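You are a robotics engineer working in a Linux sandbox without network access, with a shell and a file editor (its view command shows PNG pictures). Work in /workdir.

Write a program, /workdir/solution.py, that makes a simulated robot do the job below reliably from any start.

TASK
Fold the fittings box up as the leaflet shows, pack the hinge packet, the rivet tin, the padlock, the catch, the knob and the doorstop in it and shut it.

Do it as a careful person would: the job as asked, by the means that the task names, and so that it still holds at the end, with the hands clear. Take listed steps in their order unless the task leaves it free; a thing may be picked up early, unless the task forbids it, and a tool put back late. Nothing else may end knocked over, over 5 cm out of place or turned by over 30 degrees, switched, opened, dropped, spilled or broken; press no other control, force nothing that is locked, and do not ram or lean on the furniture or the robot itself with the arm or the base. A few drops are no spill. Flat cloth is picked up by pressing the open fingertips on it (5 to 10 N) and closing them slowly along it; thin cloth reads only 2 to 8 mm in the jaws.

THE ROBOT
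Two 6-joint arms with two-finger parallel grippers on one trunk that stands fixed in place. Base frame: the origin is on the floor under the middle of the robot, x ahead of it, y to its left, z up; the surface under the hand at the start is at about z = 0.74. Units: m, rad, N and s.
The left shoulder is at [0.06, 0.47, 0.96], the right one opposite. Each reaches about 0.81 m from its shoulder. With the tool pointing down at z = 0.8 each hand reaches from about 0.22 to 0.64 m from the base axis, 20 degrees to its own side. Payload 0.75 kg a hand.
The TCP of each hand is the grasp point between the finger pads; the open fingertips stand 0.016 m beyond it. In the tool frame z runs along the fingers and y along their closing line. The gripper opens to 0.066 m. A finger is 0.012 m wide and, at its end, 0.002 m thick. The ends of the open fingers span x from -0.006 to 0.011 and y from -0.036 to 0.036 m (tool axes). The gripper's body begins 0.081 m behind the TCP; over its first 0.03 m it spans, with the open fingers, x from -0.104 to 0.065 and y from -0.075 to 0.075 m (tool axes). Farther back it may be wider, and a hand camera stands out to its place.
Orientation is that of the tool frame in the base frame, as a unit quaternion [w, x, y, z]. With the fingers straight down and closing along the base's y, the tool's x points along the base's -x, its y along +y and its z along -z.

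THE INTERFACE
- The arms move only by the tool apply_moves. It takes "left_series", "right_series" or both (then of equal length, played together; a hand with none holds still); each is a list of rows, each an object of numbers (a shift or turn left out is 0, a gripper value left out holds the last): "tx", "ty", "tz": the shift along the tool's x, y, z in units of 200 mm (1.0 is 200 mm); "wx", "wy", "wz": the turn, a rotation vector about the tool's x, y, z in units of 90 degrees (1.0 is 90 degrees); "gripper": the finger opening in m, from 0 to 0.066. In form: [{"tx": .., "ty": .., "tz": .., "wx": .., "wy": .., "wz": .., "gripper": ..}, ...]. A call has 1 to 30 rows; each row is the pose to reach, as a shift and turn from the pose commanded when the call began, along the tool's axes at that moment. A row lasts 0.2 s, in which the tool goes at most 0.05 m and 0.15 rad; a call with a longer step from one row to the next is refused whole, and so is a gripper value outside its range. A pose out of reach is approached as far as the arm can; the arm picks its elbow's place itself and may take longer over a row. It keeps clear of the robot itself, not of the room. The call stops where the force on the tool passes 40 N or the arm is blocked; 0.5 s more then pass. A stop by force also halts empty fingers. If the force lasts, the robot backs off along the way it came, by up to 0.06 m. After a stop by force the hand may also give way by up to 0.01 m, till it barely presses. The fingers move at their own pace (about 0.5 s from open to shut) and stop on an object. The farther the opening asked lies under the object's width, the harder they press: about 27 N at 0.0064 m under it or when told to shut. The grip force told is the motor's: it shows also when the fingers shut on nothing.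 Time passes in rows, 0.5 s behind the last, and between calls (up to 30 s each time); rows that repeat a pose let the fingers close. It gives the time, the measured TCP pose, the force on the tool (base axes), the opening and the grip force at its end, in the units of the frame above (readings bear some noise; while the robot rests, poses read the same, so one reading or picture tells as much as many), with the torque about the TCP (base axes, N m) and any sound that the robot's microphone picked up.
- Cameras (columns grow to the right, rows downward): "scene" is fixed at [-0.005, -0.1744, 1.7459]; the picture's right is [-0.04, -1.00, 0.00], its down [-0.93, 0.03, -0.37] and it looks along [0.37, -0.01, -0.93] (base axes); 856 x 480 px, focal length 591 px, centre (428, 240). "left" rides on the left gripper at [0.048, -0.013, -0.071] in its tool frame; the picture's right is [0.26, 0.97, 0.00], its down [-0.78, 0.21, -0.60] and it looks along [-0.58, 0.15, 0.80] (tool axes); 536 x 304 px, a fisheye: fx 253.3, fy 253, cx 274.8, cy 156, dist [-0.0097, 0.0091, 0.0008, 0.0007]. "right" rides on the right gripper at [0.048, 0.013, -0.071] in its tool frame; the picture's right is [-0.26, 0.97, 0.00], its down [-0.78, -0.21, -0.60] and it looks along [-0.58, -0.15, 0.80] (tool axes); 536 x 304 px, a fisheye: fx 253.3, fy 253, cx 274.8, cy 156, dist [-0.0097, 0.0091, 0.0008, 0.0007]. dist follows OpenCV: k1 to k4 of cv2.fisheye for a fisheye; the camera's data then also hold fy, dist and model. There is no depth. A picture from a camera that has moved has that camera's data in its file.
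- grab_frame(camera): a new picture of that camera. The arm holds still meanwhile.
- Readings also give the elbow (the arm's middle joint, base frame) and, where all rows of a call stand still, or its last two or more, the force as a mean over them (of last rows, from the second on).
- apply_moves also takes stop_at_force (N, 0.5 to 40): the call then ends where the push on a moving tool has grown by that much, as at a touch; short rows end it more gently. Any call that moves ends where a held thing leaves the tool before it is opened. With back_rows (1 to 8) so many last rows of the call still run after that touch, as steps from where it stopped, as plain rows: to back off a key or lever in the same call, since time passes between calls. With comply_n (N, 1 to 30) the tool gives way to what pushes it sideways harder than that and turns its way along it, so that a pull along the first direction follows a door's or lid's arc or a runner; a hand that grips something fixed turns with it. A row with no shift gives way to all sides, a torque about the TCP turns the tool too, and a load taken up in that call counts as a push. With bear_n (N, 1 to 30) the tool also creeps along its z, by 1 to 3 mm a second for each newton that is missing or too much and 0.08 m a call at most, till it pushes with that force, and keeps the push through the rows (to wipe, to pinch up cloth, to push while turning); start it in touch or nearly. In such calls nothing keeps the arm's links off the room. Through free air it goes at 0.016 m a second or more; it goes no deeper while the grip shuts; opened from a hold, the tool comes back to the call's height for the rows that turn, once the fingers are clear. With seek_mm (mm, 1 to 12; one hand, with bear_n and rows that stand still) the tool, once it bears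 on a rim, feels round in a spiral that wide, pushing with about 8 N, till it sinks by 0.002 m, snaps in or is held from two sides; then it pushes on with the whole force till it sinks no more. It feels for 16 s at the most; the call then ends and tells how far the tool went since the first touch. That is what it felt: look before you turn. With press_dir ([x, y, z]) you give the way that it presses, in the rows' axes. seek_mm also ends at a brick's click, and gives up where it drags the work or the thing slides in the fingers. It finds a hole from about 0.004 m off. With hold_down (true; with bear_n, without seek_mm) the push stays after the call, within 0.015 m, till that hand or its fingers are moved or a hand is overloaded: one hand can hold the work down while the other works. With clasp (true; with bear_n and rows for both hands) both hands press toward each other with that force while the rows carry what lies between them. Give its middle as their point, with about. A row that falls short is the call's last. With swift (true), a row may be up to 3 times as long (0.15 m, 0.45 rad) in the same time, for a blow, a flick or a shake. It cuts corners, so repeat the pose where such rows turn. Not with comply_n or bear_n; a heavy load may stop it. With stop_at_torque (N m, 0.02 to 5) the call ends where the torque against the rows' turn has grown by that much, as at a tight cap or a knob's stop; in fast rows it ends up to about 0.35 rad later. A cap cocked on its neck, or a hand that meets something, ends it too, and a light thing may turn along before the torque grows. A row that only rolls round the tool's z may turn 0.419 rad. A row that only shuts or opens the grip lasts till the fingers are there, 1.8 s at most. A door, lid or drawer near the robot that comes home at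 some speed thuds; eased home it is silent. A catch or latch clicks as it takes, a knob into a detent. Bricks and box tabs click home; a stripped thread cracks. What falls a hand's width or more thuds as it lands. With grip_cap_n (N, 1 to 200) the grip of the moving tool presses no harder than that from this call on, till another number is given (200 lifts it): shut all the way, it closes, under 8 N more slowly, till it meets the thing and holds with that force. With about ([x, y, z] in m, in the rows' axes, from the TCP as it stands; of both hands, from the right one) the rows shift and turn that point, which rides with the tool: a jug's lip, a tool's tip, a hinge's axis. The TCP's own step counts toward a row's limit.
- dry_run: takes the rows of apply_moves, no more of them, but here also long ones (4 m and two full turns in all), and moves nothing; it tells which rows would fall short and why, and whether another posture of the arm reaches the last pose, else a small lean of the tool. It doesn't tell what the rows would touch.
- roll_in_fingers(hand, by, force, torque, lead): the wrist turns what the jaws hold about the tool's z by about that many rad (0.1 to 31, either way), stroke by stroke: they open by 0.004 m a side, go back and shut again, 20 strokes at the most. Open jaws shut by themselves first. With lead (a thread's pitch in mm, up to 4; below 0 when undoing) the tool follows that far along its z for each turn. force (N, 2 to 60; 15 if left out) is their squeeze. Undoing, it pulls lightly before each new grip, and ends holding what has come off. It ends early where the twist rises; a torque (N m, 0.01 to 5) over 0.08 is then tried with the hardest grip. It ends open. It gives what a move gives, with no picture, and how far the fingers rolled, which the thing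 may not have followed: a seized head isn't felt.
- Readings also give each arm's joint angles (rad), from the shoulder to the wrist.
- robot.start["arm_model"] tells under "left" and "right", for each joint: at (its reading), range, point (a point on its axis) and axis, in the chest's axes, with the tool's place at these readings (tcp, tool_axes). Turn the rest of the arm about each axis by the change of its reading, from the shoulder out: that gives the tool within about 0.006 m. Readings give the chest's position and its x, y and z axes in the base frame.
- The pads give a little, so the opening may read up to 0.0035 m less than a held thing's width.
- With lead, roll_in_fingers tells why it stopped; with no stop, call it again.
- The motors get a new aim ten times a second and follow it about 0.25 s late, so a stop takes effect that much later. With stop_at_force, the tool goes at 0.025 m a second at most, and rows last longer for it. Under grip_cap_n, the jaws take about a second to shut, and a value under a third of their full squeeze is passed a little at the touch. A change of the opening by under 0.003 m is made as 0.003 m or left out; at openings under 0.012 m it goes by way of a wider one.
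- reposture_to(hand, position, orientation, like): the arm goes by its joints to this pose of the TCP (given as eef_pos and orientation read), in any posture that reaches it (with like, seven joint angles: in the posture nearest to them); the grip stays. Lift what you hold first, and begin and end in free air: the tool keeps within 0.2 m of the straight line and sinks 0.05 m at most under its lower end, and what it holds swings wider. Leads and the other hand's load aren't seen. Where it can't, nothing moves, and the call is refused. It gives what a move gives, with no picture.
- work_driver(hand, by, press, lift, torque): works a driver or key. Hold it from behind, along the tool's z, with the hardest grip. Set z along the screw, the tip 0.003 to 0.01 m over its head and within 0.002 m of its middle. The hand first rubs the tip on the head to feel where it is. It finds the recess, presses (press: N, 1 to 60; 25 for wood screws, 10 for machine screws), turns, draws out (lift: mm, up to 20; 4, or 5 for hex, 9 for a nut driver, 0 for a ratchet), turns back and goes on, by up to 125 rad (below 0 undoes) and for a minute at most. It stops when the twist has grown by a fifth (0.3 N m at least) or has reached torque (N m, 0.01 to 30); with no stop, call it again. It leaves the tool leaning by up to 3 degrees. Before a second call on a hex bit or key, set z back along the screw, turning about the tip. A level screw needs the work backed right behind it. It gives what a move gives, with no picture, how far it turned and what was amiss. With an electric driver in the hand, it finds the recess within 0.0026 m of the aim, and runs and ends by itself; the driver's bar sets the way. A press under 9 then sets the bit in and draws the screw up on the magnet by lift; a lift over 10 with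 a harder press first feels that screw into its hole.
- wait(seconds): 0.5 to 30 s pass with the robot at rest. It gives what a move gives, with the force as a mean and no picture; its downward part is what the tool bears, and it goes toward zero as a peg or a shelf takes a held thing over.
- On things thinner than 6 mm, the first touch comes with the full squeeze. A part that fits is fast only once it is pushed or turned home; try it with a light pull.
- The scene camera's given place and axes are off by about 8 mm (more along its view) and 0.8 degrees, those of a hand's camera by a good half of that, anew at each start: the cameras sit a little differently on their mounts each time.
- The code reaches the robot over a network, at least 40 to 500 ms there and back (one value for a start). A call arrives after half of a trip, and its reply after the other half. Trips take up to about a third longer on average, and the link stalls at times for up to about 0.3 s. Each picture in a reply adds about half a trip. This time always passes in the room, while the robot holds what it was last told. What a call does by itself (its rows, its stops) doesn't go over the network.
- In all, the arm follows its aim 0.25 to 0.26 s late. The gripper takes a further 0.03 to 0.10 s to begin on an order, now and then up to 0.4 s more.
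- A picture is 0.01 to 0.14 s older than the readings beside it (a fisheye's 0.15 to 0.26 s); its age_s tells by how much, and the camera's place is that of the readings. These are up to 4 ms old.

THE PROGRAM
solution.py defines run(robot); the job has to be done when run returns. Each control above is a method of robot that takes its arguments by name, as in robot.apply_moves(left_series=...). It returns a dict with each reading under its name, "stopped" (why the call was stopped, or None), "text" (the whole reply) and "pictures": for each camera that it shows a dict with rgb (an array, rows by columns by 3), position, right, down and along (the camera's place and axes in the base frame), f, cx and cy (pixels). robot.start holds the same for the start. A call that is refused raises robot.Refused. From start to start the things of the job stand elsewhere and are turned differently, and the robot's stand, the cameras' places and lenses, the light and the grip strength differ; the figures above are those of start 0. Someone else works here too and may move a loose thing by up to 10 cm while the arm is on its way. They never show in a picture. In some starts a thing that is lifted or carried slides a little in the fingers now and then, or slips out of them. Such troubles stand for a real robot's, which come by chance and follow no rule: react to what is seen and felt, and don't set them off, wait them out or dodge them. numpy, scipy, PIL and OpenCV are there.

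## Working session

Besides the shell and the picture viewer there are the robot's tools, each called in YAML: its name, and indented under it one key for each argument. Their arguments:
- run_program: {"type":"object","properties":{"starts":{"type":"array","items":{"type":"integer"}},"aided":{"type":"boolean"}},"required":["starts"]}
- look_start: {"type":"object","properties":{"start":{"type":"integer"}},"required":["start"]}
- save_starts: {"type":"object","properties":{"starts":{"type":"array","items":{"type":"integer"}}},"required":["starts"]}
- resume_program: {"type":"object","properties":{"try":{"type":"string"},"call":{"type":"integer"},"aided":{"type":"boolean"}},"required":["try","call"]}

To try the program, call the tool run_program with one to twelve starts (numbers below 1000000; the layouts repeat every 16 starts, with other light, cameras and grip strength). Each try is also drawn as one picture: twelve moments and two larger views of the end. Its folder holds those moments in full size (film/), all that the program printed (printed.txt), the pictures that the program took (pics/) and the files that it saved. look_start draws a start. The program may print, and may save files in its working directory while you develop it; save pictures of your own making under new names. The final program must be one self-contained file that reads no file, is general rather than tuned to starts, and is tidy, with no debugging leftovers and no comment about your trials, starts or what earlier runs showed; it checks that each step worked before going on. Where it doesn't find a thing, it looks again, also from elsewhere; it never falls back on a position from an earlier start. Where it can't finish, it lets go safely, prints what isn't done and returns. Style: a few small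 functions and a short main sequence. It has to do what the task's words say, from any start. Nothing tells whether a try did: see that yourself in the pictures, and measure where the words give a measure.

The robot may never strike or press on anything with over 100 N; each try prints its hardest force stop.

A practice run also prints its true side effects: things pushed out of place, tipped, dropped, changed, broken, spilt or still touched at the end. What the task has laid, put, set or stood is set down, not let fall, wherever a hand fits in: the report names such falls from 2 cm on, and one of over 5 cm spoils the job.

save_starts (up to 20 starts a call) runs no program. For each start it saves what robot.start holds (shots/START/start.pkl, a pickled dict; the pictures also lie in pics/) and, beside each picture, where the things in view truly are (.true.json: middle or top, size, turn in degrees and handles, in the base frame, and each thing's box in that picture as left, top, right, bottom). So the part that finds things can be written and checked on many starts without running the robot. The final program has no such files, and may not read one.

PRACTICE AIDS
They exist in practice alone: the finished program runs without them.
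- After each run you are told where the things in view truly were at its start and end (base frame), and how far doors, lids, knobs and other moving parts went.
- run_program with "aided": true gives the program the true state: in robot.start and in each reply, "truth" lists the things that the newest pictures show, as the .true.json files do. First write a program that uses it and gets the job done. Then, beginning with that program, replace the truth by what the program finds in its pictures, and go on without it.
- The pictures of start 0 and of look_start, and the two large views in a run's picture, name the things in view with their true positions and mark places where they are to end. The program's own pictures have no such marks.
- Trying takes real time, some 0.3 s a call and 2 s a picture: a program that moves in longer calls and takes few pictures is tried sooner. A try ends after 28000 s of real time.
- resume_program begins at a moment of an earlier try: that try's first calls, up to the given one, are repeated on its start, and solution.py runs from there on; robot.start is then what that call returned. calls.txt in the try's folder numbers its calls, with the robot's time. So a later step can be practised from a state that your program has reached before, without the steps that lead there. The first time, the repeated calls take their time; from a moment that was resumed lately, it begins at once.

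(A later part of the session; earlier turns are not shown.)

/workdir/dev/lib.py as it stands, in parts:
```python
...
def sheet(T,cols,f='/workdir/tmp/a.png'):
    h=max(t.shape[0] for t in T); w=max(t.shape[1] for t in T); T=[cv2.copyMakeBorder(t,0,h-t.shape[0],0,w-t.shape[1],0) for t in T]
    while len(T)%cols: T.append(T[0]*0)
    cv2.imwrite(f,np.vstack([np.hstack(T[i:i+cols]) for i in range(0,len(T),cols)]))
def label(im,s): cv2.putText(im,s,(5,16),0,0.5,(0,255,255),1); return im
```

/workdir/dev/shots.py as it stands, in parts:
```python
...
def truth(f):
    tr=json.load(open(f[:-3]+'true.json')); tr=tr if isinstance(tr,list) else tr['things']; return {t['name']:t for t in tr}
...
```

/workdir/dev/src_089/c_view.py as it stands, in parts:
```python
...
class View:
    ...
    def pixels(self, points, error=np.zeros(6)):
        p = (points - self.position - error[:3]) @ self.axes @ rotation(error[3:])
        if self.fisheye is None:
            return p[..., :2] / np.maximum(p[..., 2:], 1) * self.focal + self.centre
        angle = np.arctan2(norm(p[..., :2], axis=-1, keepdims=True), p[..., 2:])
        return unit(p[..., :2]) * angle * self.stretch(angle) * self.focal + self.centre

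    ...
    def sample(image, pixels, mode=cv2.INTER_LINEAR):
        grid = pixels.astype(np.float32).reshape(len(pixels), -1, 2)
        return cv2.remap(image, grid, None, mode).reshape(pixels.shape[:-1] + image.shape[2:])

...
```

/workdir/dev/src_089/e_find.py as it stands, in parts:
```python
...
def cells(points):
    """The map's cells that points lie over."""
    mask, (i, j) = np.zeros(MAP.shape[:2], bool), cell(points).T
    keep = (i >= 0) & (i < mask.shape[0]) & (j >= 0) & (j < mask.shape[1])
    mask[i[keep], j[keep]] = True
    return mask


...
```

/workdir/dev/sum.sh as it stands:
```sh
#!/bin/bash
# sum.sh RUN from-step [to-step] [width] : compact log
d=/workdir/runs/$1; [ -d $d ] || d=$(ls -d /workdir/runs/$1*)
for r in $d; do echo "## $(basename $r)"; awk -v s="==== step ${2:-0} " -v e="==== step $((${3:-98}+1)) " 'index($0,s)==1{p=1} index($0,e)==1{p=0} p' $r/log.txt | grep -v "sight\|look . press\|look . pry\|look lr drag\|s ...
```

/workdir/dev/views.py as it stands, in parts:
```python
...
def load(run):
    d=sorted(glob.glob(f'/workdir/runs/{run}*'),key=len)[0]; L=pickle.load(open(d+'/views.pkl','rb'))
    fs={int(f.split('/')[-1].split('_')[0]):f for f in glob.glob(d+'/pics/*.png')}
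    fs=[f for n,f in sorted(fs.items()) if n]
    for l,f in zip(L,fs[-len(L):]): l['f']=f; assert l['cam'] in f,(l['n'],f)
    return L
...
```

View /workdir/tmp/a.png

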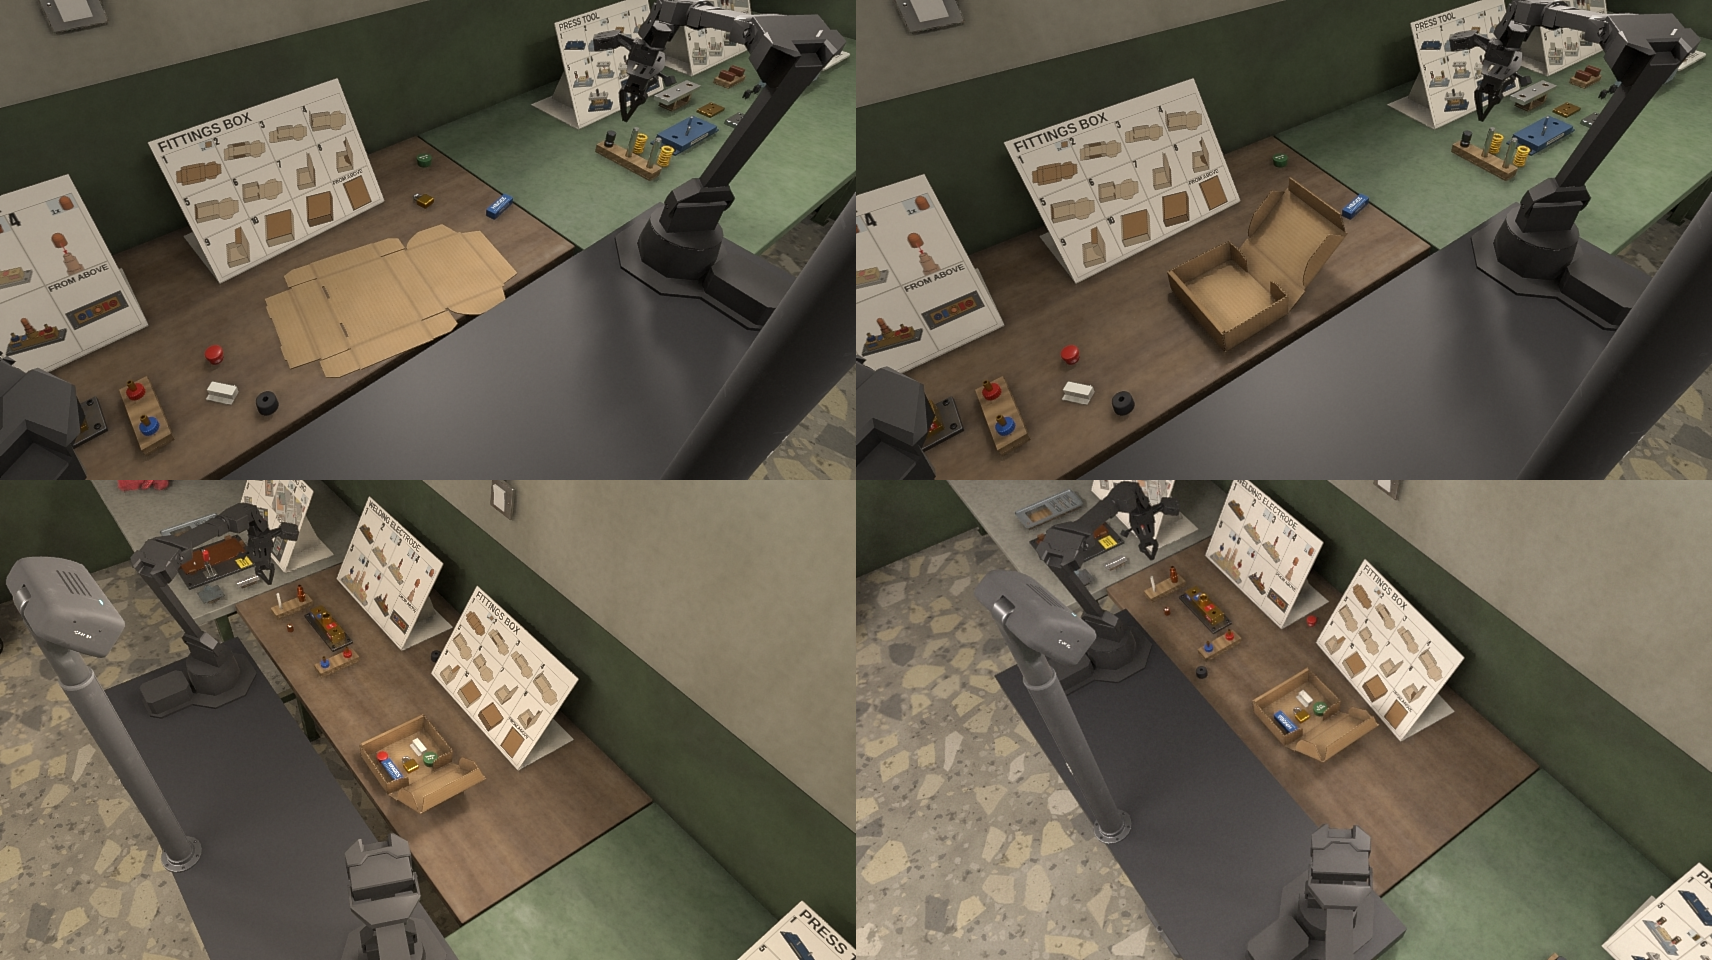

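```bash
cd /workdir; cat dev/ev6.py | head -60; cat dev/lib.py | head -40; cat > dev/rm.py <<'E'
from lib import *
T=[]
for s in sys.argv[2:]:
    run,k=s.split(':'); job,n,truth=pickle.load(open(f'/workdir/runs/{run}/ck{k}.pkl','rb'))
    r=job.room; v=r.view
    im=np.clip(255*(v.sample(v.rgb,v.pixels(MAP))/255)**0.7,0,255).astype(np.uint8)[...,::-1].copy()
    o=im.copy(); o[r.bare]=(0,200,0); o[r.hidden]=(200,0,0); o[r.clutter]=(0,0,255); im2=cv2.addWeighted(im,0.65,o,0.35,0)
    cs=cv2.findContours(np.uint8(r.bench),cv2.RETR_EXTERNAL,cv2.CHAIN_APPROX_NONE)[0]; cv2.drawContours(im2,cs,-1,(0,255,255),1)
    im2[cells(r.boards[r.boards[:,2]<BENCH+10])]=(255,0,255)
    im2=cv2.resize(im2[::-1,::-1],None,fx=1.6,fy=1.6)
    T.append(label(im2,s)); print(s,[t['centre'] for n,t in truth.items() if 'leaflet' in n],[np.round(r.boards[i]).tolist() for i in range(1,len(r.boards)) if r.boards[i,2]==BENCH and (r.boards[i-1,2]!=BENCH or r.boards[min(i+1,len(r.boards)-1),2]!=BENCH or i==1)][:3])
sheet(T,int(sys.argv[1]))
E
cd dev; python3 rm.py 2 089_start76:2 089_start63:2 089_start72:2 089_start75:2 089_start79:2 089_start84:2
```

```text
from views import *
rng=np.random.default_rng(0)
def groups(run):
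    L=load(run); G={}
    for l in L:
        if 'group' in l and l['cam']!='scene': G.setdefault(l['group'],[]).append(l)
    return list(G.values())
for run in sys.argv[1:]:
    last=None
    for g in groups(run):
        h=g[-1].get('hinge')
        if not h or isinstance(h,tuple): continue
        n=list(h)[0]; t=tbox(g[-1])
        if t.angle(n)<25 or n in('top','inner') or 'top' in h: continue
        key=(n,round(t.angle(n)/3))
        if key==last: continue
        last=key
        box=Box(*g[-1]['fit'][0],{k:(a+rng.normal()*2 if abs(a)>2 else 0) for k,a in t.angles.items()})
        views=[getview(l) for l in g]
        if len(g)>1:
            for v,l in zip(views,g):
                if l['arms'][l['cam']]['tip'][2]<BENCH+12 or 52<l['arms'][l['cam']]['tip'][2]-BENCH<60: v.doubt=(2,0.02)
        res=[]
        for a in t.angle(n)+rng.uniform(-3,3)+np.arange(-49,22,7):
            STRAY[0]=0; f=fit_box(box.bent({n:a}),views,4,{**{k:3 for k,x in box.angles.items() if x},n:7},scales=(6,3,1.5,1))
            st=sum(v.doubts(f.box.faces(),e) for v,e in zip(views,f.cameras)); res.append((f.box.angle(n)-t.angle(n),f.score,st))
        res=np.array(res); ok=abs(res[:,0])<7; out=[]
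        for w in(0,0.3,0.6):
            s=res[:,1]-w*res[:,2]; out.append(f"{res[s.argmax(),0]:6.1f} m{(s[ok].max() if ok.any() else -99)-(s[~ok].max() if (~ok).any() else -99):5.1f}")
        print(run,g[-1]['n'],n,round(t.angle(n)),*out,f'stray {res[:,2].min():.0f}',flush=True)
import glob,json,pickle,sys,time
def dbg(*a,**k): LAST.update(k)
LAST={}
exec(''.join(open(f).read() for f in sorted(glob.glob('/workdir/src/[a-z]_*.py'))))
np.set_printoptions(suppress=True,linewidth=200,precision=2)
TRUE={'front':'front wall','top':'wall top','inner':'inner wall','back':'back wall','lid':'lid','flap':'lid flap','far side':'left side','near side':'right side','far front ear':'left front ear','near front ear':'right front ear','far back ear':'left back ear','near back ear':'right back ear','far wing':'left lid wing','near wing':'right lid wing'}
def loadpic(f):
    d=json.load(open(f[:-3]+'json')); d['rgb']=cv2.imread(f)[...,::-1].copy(); return d
def overlay(view,box,err=np.zeros(6),k=1,mask=True):
    im=np.clip(255*(view.rgb[...,::-1]/255)**0.8,0,255).astype(np.uint8)
    if mask: im[view.free==0,0]=140
    im=cv2.resize(im,None,fx=k,fy=k,interpolation=cv2.INTER_CUBIC)
    if box is not None:
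        ids,pl,out=box.edges(view.position+err[:3]); px=view.pixels(box.carry(BORDER_PANEL[ids],pl),err)
        for p,o in zip(px,out):
            if abs(p).max()<2000: cv2.circle(im,tuple(((p+0.5)*k-0.5).round().astype(int).tolist()),1 if k>1 else 0,[(0,255,0),(0,0,255),(255,255,0)][o],-1)
    return cv2.rotate(im,cv2.ROTATE_180) if view.fisheye is not None else im
def sheet(T,cols,f='/workdir/tmp/a.png'):
    h=max(t.shape[0] for t in T); w=max(t.shape[1] for t in T); T=[cv2.copyMakeBorder(t,0,h-t.shape[0],0,w-t.shape[1],0) for t in T]
    while len(T)%cols: T.append(T[0]*0)
    cv2.imwrite(f,np.vstack([np.hstack(T[i:i+cols]) for i in range(0,len(T),cols)]))
def label(im,s): cv2.putText(im,s,(5,16),0,0.5,(0,255,255),1); return im
089_start76:2 [[0.69, 0.58, 0.873]] [[633.0, -200.0, 740.0], [612.0, 228.0, 740.0], [641.0, -200.0, 740.0]]
089_start63:2 [[0.69, 0.58, 0.873]] [[600.0, -175.0, 740.0], [577.0, 392.0, 740.0], [608.0, -175.0, 740.0]]
089_start72:2 [[0.64, 0.53, 0.873]] [[542.0, 313.0, 740.0], [548.0, 740.0, 740.0], [550.0, 312.0, 740.0]]
089_start75:2 [[0.69, 0.63, 0.873]] [[640.0, -175.0, 740.0], [635.0, 253.0, 740.0], [648.0, -175.0, 740.0]]
089_start79:2 [[0.689, 0.58, 0.873]] [[605.0, -182.0, 740.0], [608.0, 245.0, 740.0], [613.0, -183.0, 740.0]]
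089_start84:2 [[0.69, 0.53, 0.873]] [[610.0, 57.0, 740.0], [633.0, -370.0, 740.0], [618.0, 58.0, 740.0]]
```

View /workdir/tmp/a.png

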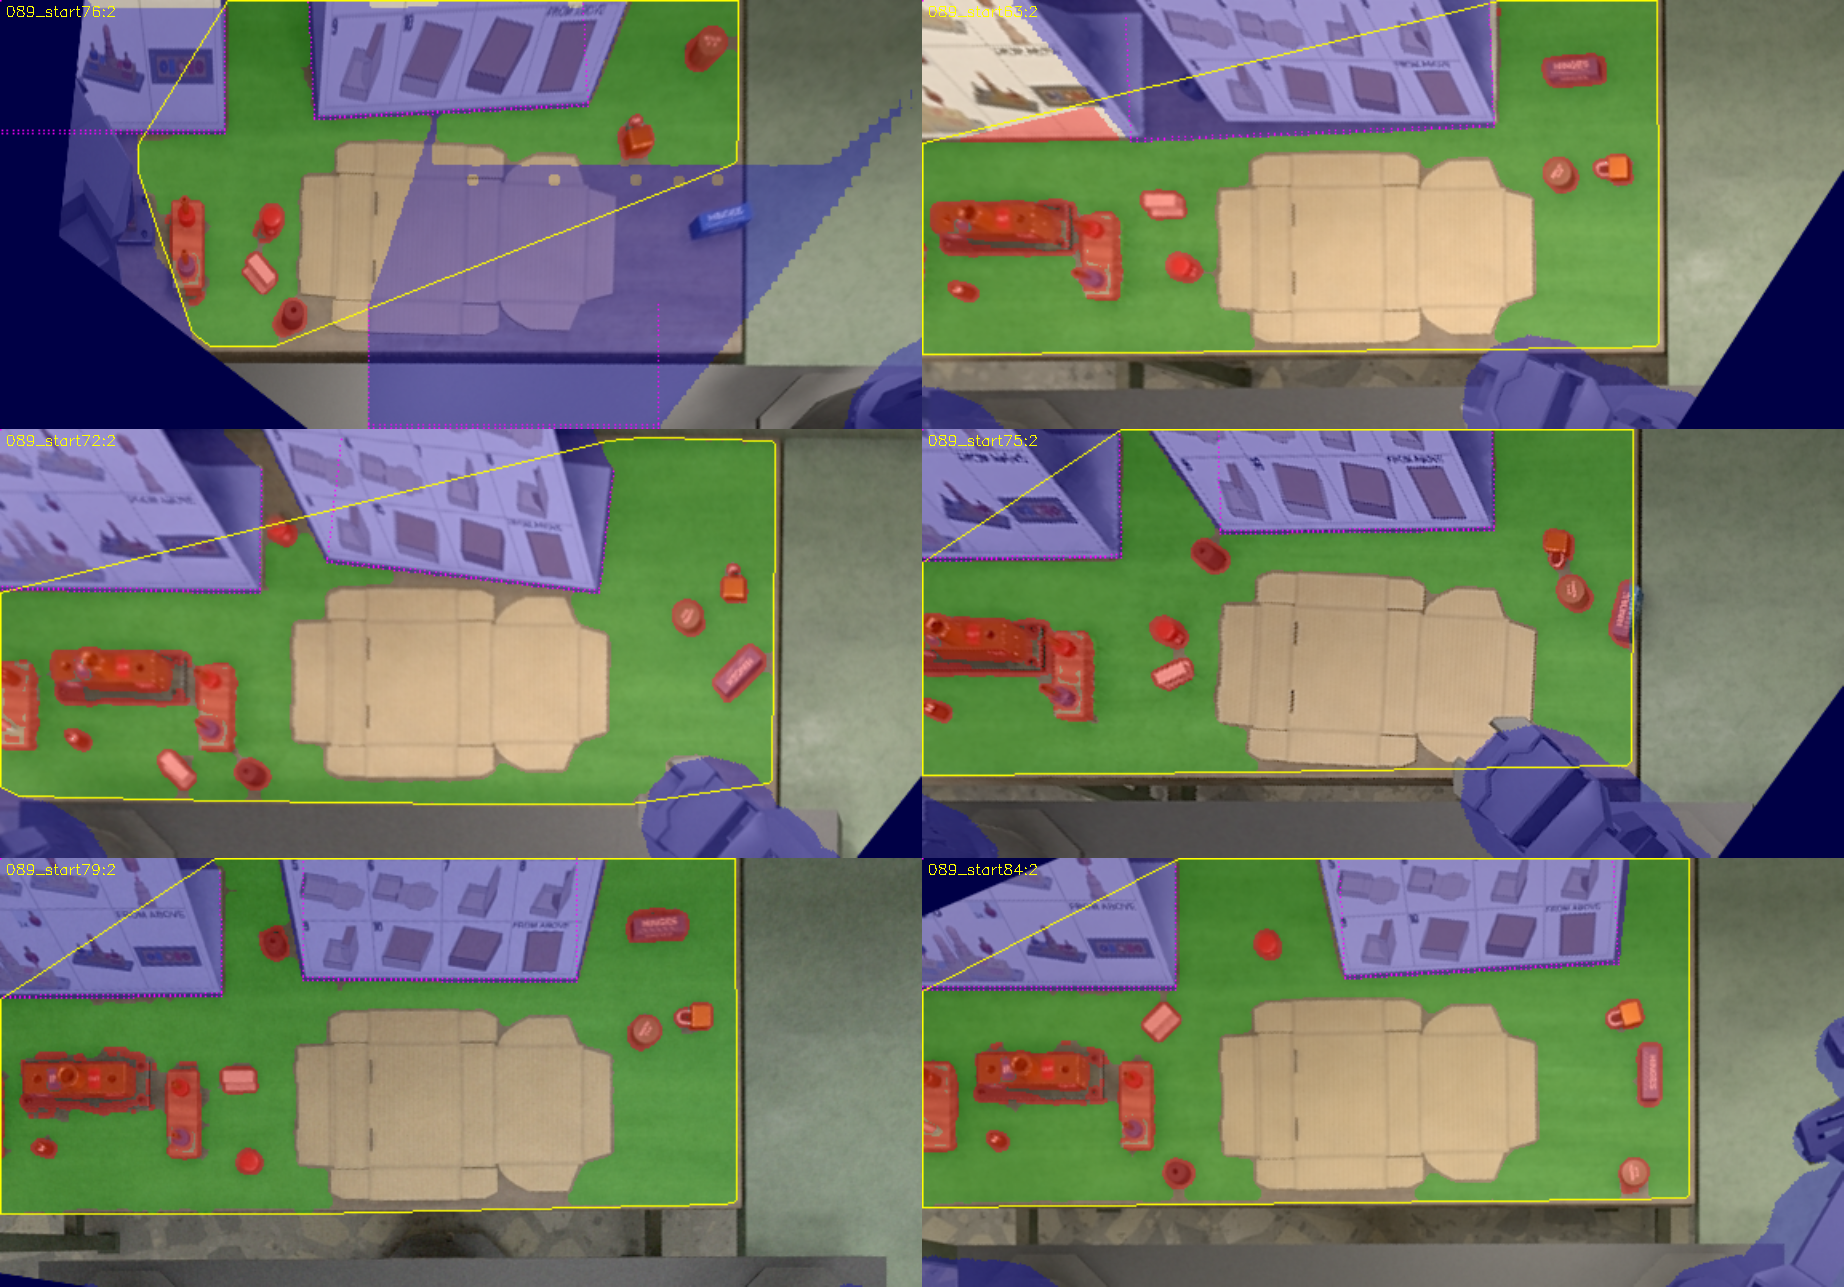

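```bash
cd /workdir; dev/sum.sh 089_start72 6 8 200 | grep -v "state lean"| tail -32 | head -26;  dev/sum.sh 089_start75 0 12 200 | grep -B3 -A5 "FAILED"; grep "plan catch" runs/089_start75/log.txt; for s in 77 78; do dev/sum.sh 089_start$s 10 10 200; done
```

```text
## 089_start72
==== step 6 call 368 t843 cpu57 00:51 getting under the lid
408 t932 state pried [386 17 0] fbe=-3 nbe=-12 l[ 1 -162 6]e[0 1 0]w40F[ 8 -5 19] r[ 2 -250 34]e[-3 30 6]w66F[-1 0 -7]
421 t948 FAILED stopped in row 1 (right hand): FORCE 40 N ['lift_flap:1855', 'fold:1462', 'pry:1417', 'move:854', 'play:839'] l[ 1 -161 7]e[0 0 0]w40F[-7 8 2] r[ 8 -281 6]e[0 0 0]w66F[2 2 2]
432 t974 look S review 0.46 [382 14 -1] [-0.1 -4.7 -1.1]
442 t1004 look S inspect 0.46 [383 16 -1] [ 0.8 -3.2 -1. ] P=3/3
466 t1061 state pried [378 25 1] P=42 fbe=-3 nbe=-12 l[ -2 -162 6]e[0 2 0]w40F[10 -9 19] r[ 3 -266 33]e[ 3 13 5]w66F[ 0 -10 -4]
473 t1071 state bent [378 26 1] P=59 fbe=-3 nbe=-12 l[ -3 -161 6]e[0 3 0]w40F[ 6 -10 20] r[ 1 -254 33]e[0 1 1]w66F[ 8 3 -7]
478 t1075 look lr bend 0.57 [379 23 0] [ 0.8 -4.1 -1.1] P=30/30
==== step 7 call 478 t1075 cpu69 00:56 the back ears
514 t1152 look r fold_ear 0.47 [385 7 0] [-0.4 -3.6 -0.1] nbe=-13/-12
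517 t1167 state bent [385 11 0] P=30 fbe=-3 nbe=145 l[ 0 60 58]e[-1 -1 -1]w40F[-1 1 17] r[-73 -31 25]e[ 2 -1 2]w12F[ 2 -4 4]
521 t1171 look lr fold_ear 0.43 [385 7 0] [-0.2 -3.6 -0.4] nbe=85/86
525 t1180 look r fold_ear 0.44 [386 8 0] [ 1.2 -3. -0.1] fbe=-4/-3
528 t1195 state bent [385 11 1] P=30 fbe=153 l[ 1 60 57]e[-1 -1 -1]w40F[ 0 0 16] r[ 77 -28 27]e[2 3 4]w12F[ -9 -10 3]
532 t1200 look lr fold_ear 0.42 [386 8 0] [ 1.2 -3.4 -1.1] fbe=90/91
==== step 8 call 532 t1200 cpu75 01:00 the back wall
537 t1208 look lr take_flap 0.46 [387 8 0] [ 2.4 -2.8 -1. ] B=0/-0 P=25/30
538 t1211 state scooped [385 11 1] P=30 l[ 1 60 57]e[-1 -1 -1]w40F[ 0 1 17] r[ 0 -289 17]e[ 0 -1 0]w40F[-4 -2 5]
541 t1216 state pinched [385 44 1] P=30 l[-8 32 42]e[ -9 4 -16]w40F[ 3 -1 3] r[ 2 -297 100]e[ 1 -1 4]w0F[-1 0 3]
544 t1225 state bent [385 44 1] P=30 l[-9 33 40]e[-10 5 -18]w40F[0 1 2] r[ 3 -89 214]e[-2 0 -1]w0F[ -9 -13 -4]
549 t1231 look lr swing_flap 0.45 [386 41 0] [ 1.5 -2.8 -0.9] B=-1/-0 P=30/30
549 t1231 FAILED the back wall does not stay up ['fold_back:1862'] l[-10 33 39]e[-11 5 -19]w40F[0 0 2] r[ 3 -298 187]e[ 2 -1 1]w36F[ 1 2 -7]
557 t1254 look S review 0.47 [385 39 0] [ 0.1 -4.9 -1.4]
567 t1286 look S inspect 0.49 [386 41 0] [ 0.6 -2.6 -1.2] B=0/-0 L=-0/0
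567 t1286 look S inspect 0.49 [386 41 0] [ 0.5 -2.6 -1.2] P=30/30
648 t1220 item catch [ 328 -212 740 94] 0.70 [ -82. -536. 0. -20.]
648 t1220 look S <lambda> 0.56 [385 8 0] [ 2.5 -2.8 -0.1] P=67/60
654 t1235 item padlock [ 612 -278 740 177] 0.79 [-0.4 -3. 0. 4. ]
669 t1258 FAILED the catch is out of reach ['pack_all:1882', 'pack:1265', 'carry:1215', 'approach:1176'] r[ 0 -27 70]e[ 0 -1 -3]w43F[ 0 0 -6]
676 t1275 item catch [ 330 -210 740 285] 0.65 [ -80. -534.5 0. -9. ]
676 t1275 look S review 0.55 [385 10 0] [ 3.3 -1.2 -0.1] P=67/60
679 t1278 look S pack_all 0.56 [386 11 0] [ 3.5 0.5 -0.2] P=67/60
682 t1284 item catch [414 322 740 295] 0.77 [ 3.5 -2. 0. 1. ]
684 t1286 item catch [414 321 740 296] 0.75 [ 3.5 -3. 0. 2. ]
669 t1258 plan catch -inf None
669 t1258 plan catch -inf None
679 t1278 plan catch 8.9 ('left', [0.0, 0.0, -1.0], [438, 33, 743, 90])
679 t1278 plan catch 8.9 ('left', [0.0, 0.0, -1.0], [438, 33, 743, 90])
682 t1284 plan catch 9.0 ('left', [0.0, 0.0, -1.0], [438, 33, 743, -90])
## 089_start77
==== step 10 call 498 t1024 cpu67 00:58 the flap
511 t1048 look lr take_flap 0.35 [387 17 1] [-2.9 5.3 1.6] B=40/40 P=4/4
512 t1052 state scooped [390 12 -1] B=40 P=4 nw=98 l[-7 70 58]e[-1 0 0]w40F[ 0 -1 16] r[ 8 -236 144]e[ 0 -1 -3]w40F[ 1 -2 4]
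515 t1056 state pinched [390 12 -1] B=40 P=7 nw=98 l[-7 70 58]e[-1 0 0]w40F[ 2 -1 16] r[ 8 -231 132]e[ 1 -1 -3]w2F[2 0 4]
518 t1067 state bent [389 12 -1] B=40 P=115 nw=98 l[-6 70 58]e[-1 0 0]w40F[ 2 -1 17] r[ 7 -221 103]e[ 0 2 -5]w2F[-6 -6 3]
523 t1072 look lr swing_flap 0.36 [386 18 0] [-3.3 5.7 0.7] B=38/40 P=-27/63
524 t1077 FAILED the flap does not stay bent ['fold_flap:1875'] l[-4 71 82]e[ 0 1 -1]w40F[ 0 0 -7] r[ 9 -194 199]e[1 1 2]w36F[ 2 1 -5]
531 t1091 item padlock [ 562 -296 740 94] 0.54 [-5.9 9.4 0. -5. ]
531 t1091 look S review 0.51 [382 18 -1] [-7.5 6.4 0.2] B=60/38 P=-16/63 fw=111/98
541 t1121 look S inspect 0.42 [383 18 0] [-5.7 6.5 0.7] B=56/38 P=9/63 fw=111/98 nw=93/98
553 t1152 look lr take_flap 0.29 [388 22 1] [0.2 8.8 2.4] B=53/38 P=30/63 fw=113/98
554 t1157 state scooped [388 14 -1] B=38 P=63 nw=98 l[-5 69 58]e[0 1 0]w40F[ 1 -1 16] r[ 12 -182 185]e[-1 -3 -2]w40F[0 1 5]
557 t1161 state pinched [388 14 -1] B=38 P=63 nw=98 l[-5 69 58]e[-1 1 0]w40F[ 1 0 16] r[ 12 -185 175]e[-1 -2 1]w0F[10 9 -1]
560 t1170 state bent [388 14 -1] B=38 P=63 nw=98 l[-6 69 58]e[-1 1 0]w40F[ 1 -1 16] r[ 13 -221 106]e[ 0 -1 -2]w0F[-4 -6 1]
565 t1176 look lr swing_flap 0.28 [386 21 1] [-1.5 6.7 1.8] B=18/38 P=72/61 fw=112/98
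## 089_start78
==== step 10 call 480 t946 cpu59 00:56 the flap
491 t966 look lr take_flap 0.38 [387 20 0] [ 0.7 5.5 -0.1] B=40/39 P=0/4
492 t969 state scooped [386 15 0] B=39 P=4 nw=98 l[ 0 70 58]e[0 1 0]w40F[ 0 -1 17] r[ 4 -235 144]e[ 0 0 -1]w40F[-2 -1 4]
495 t973 state pinched [386 15 0] B=39 P=6 nw=98 l[ 0 70 58]e[-1 1 0]w40F[ 0 0 17] r[ 3 -230 133]e[-1 0 -2]w2F[0 1 3]
498 t984 state bent [385 15 0] B=39 P=115 nw=98 l[ 0 69 58]e[-1 0 0]w40F[ 1 -2 18] r[ 5 -223 106]e[ 0 0 -2]w2F[-5 -7 2]
503 t989 look lr swing_flap 0.38 [384 16 1] [-0.9 1.1 1.1] B=37/39 P=-17/61
504 t994 FAILED the flap does not stay bent ['fold_flap:1875'] l[ 3 69 83]e[1 0 0]w40F[-1 -1 -8] r[ 5 -194 198]e[-1 1 0]w36F[ 3 4 -5]
511 t1008 item padlock [ 576 -212 740 15] 0.48 [ -9.6 6.6 0. -10. ]
511 t1008 look S review 0.48 [378 21 -2] [-7. 6. -1.9] B=50/41 P=28/61 fw=106/97 nw=92/98
521 t1037 look S inspect 0.44 [383 19 0] [-1.7 4.1 -0.3] P=47/61 fw=103/97
532 t1065 look lr take_flap 0.39 [386 20 0] [ 0.7 5. -0.3] B=40/41 P=61/61 nw=92/98
533 t1070 state scooped [385 15 0] B=41 P=61 nw=98 l[-1 68 59]e[ 0 -1 0]w40F[ 0 -1 17] r[ 3 -205 153]e[-1 -1 -2]w40F[0 1 4]
536 t1074 state pinched [385 16 0] B=41 P=63 nw=98 l[-2 67 59]e[ 0 -1 0]w40F[ 0 0 19] r[ 6 -215 143]e[ 2 -2 -1]w2F[ 9 11 0]
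539 t1081 state bent [384 14 -1] B=41 P=117 nw=98 l[-2 69 59]e[-1 -1 0]w40F[ 0 1 18] r[ 5 -219 105]e[-2 3 -3]w2F[-5 -7 1]
544 t1087 look lr swing_flap 0.41 [383 14 0] [-1.1 -0.7 -0.1] B=39/41 P=71/65 nw=92/98
```

```bash
cd /workdir; dev/sum.sh 089_start82 12 12 200; for s in 75 77 78 79 80 83 84; do dev/sum.sh 089_start$s 12 12 200 | grep "miss\|look\|##" | sed -E 's/^[0-9]* t[0-9]* look [a-zS]* //; s/\[[^]]*\] \[/[/' | tr '\n' ' ' | sed 's/ miss//g; s/  */ /g'; echo; done; grep -n "force \|!!" runs/089_start79/log.txt | cut -c1-150
```

```text
## 089_start82
==== step 12 call 702 t1314 cpu83 01:03 shutting the lid
712 t1334 state raised [381 17 -1] B=90 L=45 P=62 nw=96 l[ 1 66 59]e[-1 2 0]w40F[ 0 2 24] r[ 3 -21 109]e[ 1 -3 -4]w40F[-6 -9 5]
721 t1346 look lr tip_lid 0.47 [382 16 -1] [ 0.4 -1.9 -0.2] L=60/59 P=64/62
725 t1352 state touched [382 18 -1] B=90 L=62 P=69 nw=96 l[ 3 45 104]e[-2 -2 1]w43F[ 9 -13 -3] r[-4 -5 97]e[-5 2 2]w40F[ 7 8 -6]
730 t1358 state backed [382 21 -1] B=90 L=61 P=75 nw=96 l[ 3 43 105]e[-2 -1 2]w43F[ 8 -10 -1] r[ -1 -83 42]e[-1 1 0]w66F[ 8 6 -9]
732 t1360 state [ 64. 100.] [382 21 -1] B=89 L=65 P=112 nw=96 l[ 3 34 99]e[-2 -4 2]w34F[11 -7 -2] r[ -1 -82 43]e[-1 2 1]w66F[ 6 2 -6]
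 miss [-1.9 -5.2 1.9]
734 t1362 state (64, 119) [382 21 -1] B=90 L=60 P=127 nw=96 l[ 3 30 102]e[-2 -5 6]w29F[10 -7 0] r[ -1 -82 44]e[-1 2 2]w66F[ 5 2 -9]
 miss [-1.6 -5.5 6. ]
736 t1365 state (78, 116) [381 21 -1] B=90 L=73 P=129 nw=96 l[ 3 37 73]e[-2 -6 6]w28F[1 0 4] r[ -1 -80 45]e[-3 3 2]w66F[ 4 2 -8]
 miss [-2.2 -7.3 6.4]
738 t1368 state freed [380 23 -1] B=90 L=78 P=71 nw=96 l[ 5 63 65]e[-3 -2 2]w66F[ 8 -10 -3] r[ -2 -81 45]e[-4 5 3]w66F[ 5 2 -6]
740 t1368 look l dbg 0.45 [382 18 -1] [ 1.8 -5.2 -0.4] L=78/78 P=64/71
741 t1370 state down [381 22 -1] B=90 L=85 P=41 nw=96 l[ 5 66 51]e[-1 0 7]w66F[-5 6 20] r[ -2 -80 45]e[-4 4 3]w66F[ 3 1 -7]
744 t1378 state home [381 22 -1] B=90 L=86 P=40 nw=96 l[ 6 66 50]e[-1 0 7]w66F[-4 4 25] r[ -2 -80 47]e[-3 5 5]w66F[ 2 2 -5]
755 t1398 look S review 0.54 [381 23 -1] [ 0.9 -2.3 0. ]
764 t1422 look S inspect 0.51 [382 23 -1] [ 1.8 -1.6 0.1] B=51/51 L=52/51 P=59/60
764 t1422 FAILED the lid does not stay shut ['shut:1895'] r[ -58 -204 95]e[-1 0 -1]w66F[-5 -8 1]
770 t1436 look S review 0.54 [381 23 -1] [ 1.1 -1.8 0. ] fw=91/97
779 t1460 look S inspect 0.51 [382 23 -1] [ 2. -2. 0.1] B=51/51 L=52/51 P=60/60
788 t1488 state raised [380 26 -1] B=90 L=56 P=60 nw=96 l[ 1 60 57]e[-1 -2 -1]w39F[ 2 -3 21] r[ 2 -64 63]e[-1 -3 -3]w39F[-7 -9 4]
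796 t1499 look lr tip_lid 0.36 [382 23 0] [ 2. -3.6 -0.4] L=58/58 P=60/60 fw=91/97
799 t1504 state touched [380 27 0] B=84 L=67 P=65 nw=96 l[ 4 41 107]e[-3 -2 -2]w44F[ 1 -1 5] r[ 0 -59 69]e[-1 2 4]w40F[ 4 2 -6]
802 t1508 state backed [380 27 -1] B=88 L=63 P=71 nw=96 l[ 3 41 106]e[-3 -2 -3]w44F[0 0 6] r[ 5 -83 43]e[2 0 0]w66F[-9 -9 5]
804 t1510 state [ 64. 100.] [380 30 -1] B=88 L=68 P=118 nw=96 l[ 3 33 96]e[-3 -4 0]w35F[10 -6 -2] r[ 3 -82 44]e[0 4 2]w66F[ 0 -4 1]
 miss [-2.8 -7.8 -0.2]
806 t1512 state (64, 119) [380 30 -1] B=88 L=68 P=129 nw=96 l[ 3 33 99]e[-2 -4 4]w29F[ 7 -4 -2] r[ 3 -82 44]e[0 3 2]w66F[ 0 -5 0]
 miss [-2.3 -4.1 3.6]
808 t1514 state (78, 116) [380 31 -1] B=88 L=78 P=123 nw=96 l[ 3 39 70]e[-2 -5 3]w29F[1 1 5] r[ 3 -82 44]e[0 4 2]w66F[ 0 -4 0]
 miss [-1.9 -5.3 2.8]
810 t1517 state freed [379 33 -1] B=90 L=78 P=97 nw=96 l[ 5 62 64]e[-2 -2 1]w66F[ 9 -10 -4] r[ 0 -81 45]e[-4 7 3]w66F[-4 -5 0]
812 t1517 look l dbg 0.42 [381 31 -1] [ 1.5 -1.6 -0.1] L=74/78 P=97/97 fw=91/97
813 t1519 state down [379 33 -1] B=90 L=91 P=89 nw=96 l[ 5 67 41]e[-2 2 -3]w66F[ 2 -3 5] r[ 0 -81 45]e[-4 8 3]w66F[-5 -3 1]
816 t1527 state home [379 33 -1] B=90 L=92 P=88 nw=96 l[ 4 68 38]e[-3 4 -6]w66F[ 0 -2 13] r[ -1 -80 45]e[-5 8 3]w66F[-2 -3 0]
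827 t1547 look S review 0.71 [379 34 -1] [ 0.8 -2.5 0.4] nbe=84/89 fw=90/97
836 t1570 look S inspect 0.55 [379 33 -1] [ 1.2 -3.2 0.3] B=88/88 L=91/92 P=61/88 nbe=83/89 fw=90/97
## 089_start75 tip_lid 0.39 [ 1.3 -3.3 -0.4] L=59/59 P=60/60 [-3.5 -5.5 0.4] [-2.7 -4.6 4.4] [-3.3 -8.3 5.2] dbg 0.41 [-2.5 -2.7 -1. ] B=83/90 L=82/80 P=76/97 review 0.66 [ 7.2 2.5 -0.4] inspect 0.52 [ 2.1 -3.7 -0.1] B=89/88 L=90/92 P=85/87 nbe=84/89 
## 089_start77 tip_lid 0.45 [-5. 5.1 0.5] L=60/60 P=62/61 fw=106/98 [-2.6 -4.8 4.9] [-2. -3.4 7.7] [-1.6 -3.5 7.4] dbg 0.43 [-5.1 4.5 0.5] L=77/76 P=99/98 fw=105/98 review 0.71 [-4.3 0.1 0.6] B=96/88 L=85/92 fw=106/98 inspect 0.46 [-3.7 3.5 0.8] B=94/88 L=86/92 P=85/87 fw=106/98 
## 089_start78 tip_lid 0.40 [-2.8 5.3 0.3] L=61/62 P=66/65 [-2. -5.6 0.7] [-1.3 -2.8 3.4] [-1.5 -5.4 3.7] dbg 0.41 [-2.5 -6.1 0.1] L=83/78 P=83/98 review 0.70 [ 1.2 -3.5 -0.2] B=95/88 L=85/92 inspect 0.51 [-0.5 1.3 -0. ] B=88/88 L=91/92 P=92/88 nbe=83/89 
## 089_start79 tip_lid 0.43 [-6.1 5.4 0.1] L=59/60 P=66/63 [-3.4 -5.2 -1.3] [-3.1 -5.5 2.4] [-4. -6.3 3.2] dbg 0.40 [-4.3 1.6 0.1] L=81/79 P=95/97 review 0.71 [-4.9 -2.2 0.3] B=95/88 L=80/92 inspect 0.54 [-5.1 2.8 0.4] B=88/88 L=92/92 P=68/87 nbe=84/89 
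## 089_start80 tip_lid 0.48 [ 1.6 -1.8 0.3] L=60/60 P=64/63 [-2.3 -3.7 -0.4] [-2. -3.1 2.6] [-1.5 -5.4 3.3] dbg 0.39 [-2.2 -2.1 -0.5] B=83/90 L=83/79 P=77/97 review 0.70 [ 1.6 -2.4 0.2] P=79/87 nbe=80/90 inspect 0.56 [ 2.6 -1.6 0. ] B=89/88 L=91/92 P=85/87 nbe=82/89 
## 089_start83 tip_lid 0.39 [-4. 2.2 0.1] L=62/62 P=60/60 [-0.9 -5.5 0.8] [-0.2 -3. 3.9] [-0.5 -4.3 4.5] dbg 0.37 [-8. -1. 0.3] L=77/78 P=89/98 review 0.67 [-1.6 -6.1 -0.3] B=95/88 L=83/93 inspect 0.49 [-4.5 2. -0.3] B=89/88 L=91/93 P=86/87 nbe=84/89 
## 089_start84 tip_lid 0.47 [4.7 4.4 0.2] L=61/61 P=59/59 [-3.7 -6.5 0.9] [-3.7 -6.2 4.4] [ -3.5 -10.9 6.3] dbg 0.49 [ 1.3 -0.4 -0.2] L=78/79 P=74/97 review 0.65 [4.3 4.9 0.3] inspect 0.56 [4.2 4.8 0.4] B=89/88 L=91/92 P=87/87 
43:   force 143 left [ 30. -13.   5.] pry
53:   force 170 right [21. 18. 19.] pry
126:   !! 354 heard: click, click
195:   !! 593 stopped in row 3 (right hand): the held thing left the tool; the commanded pose is now the measured one
```

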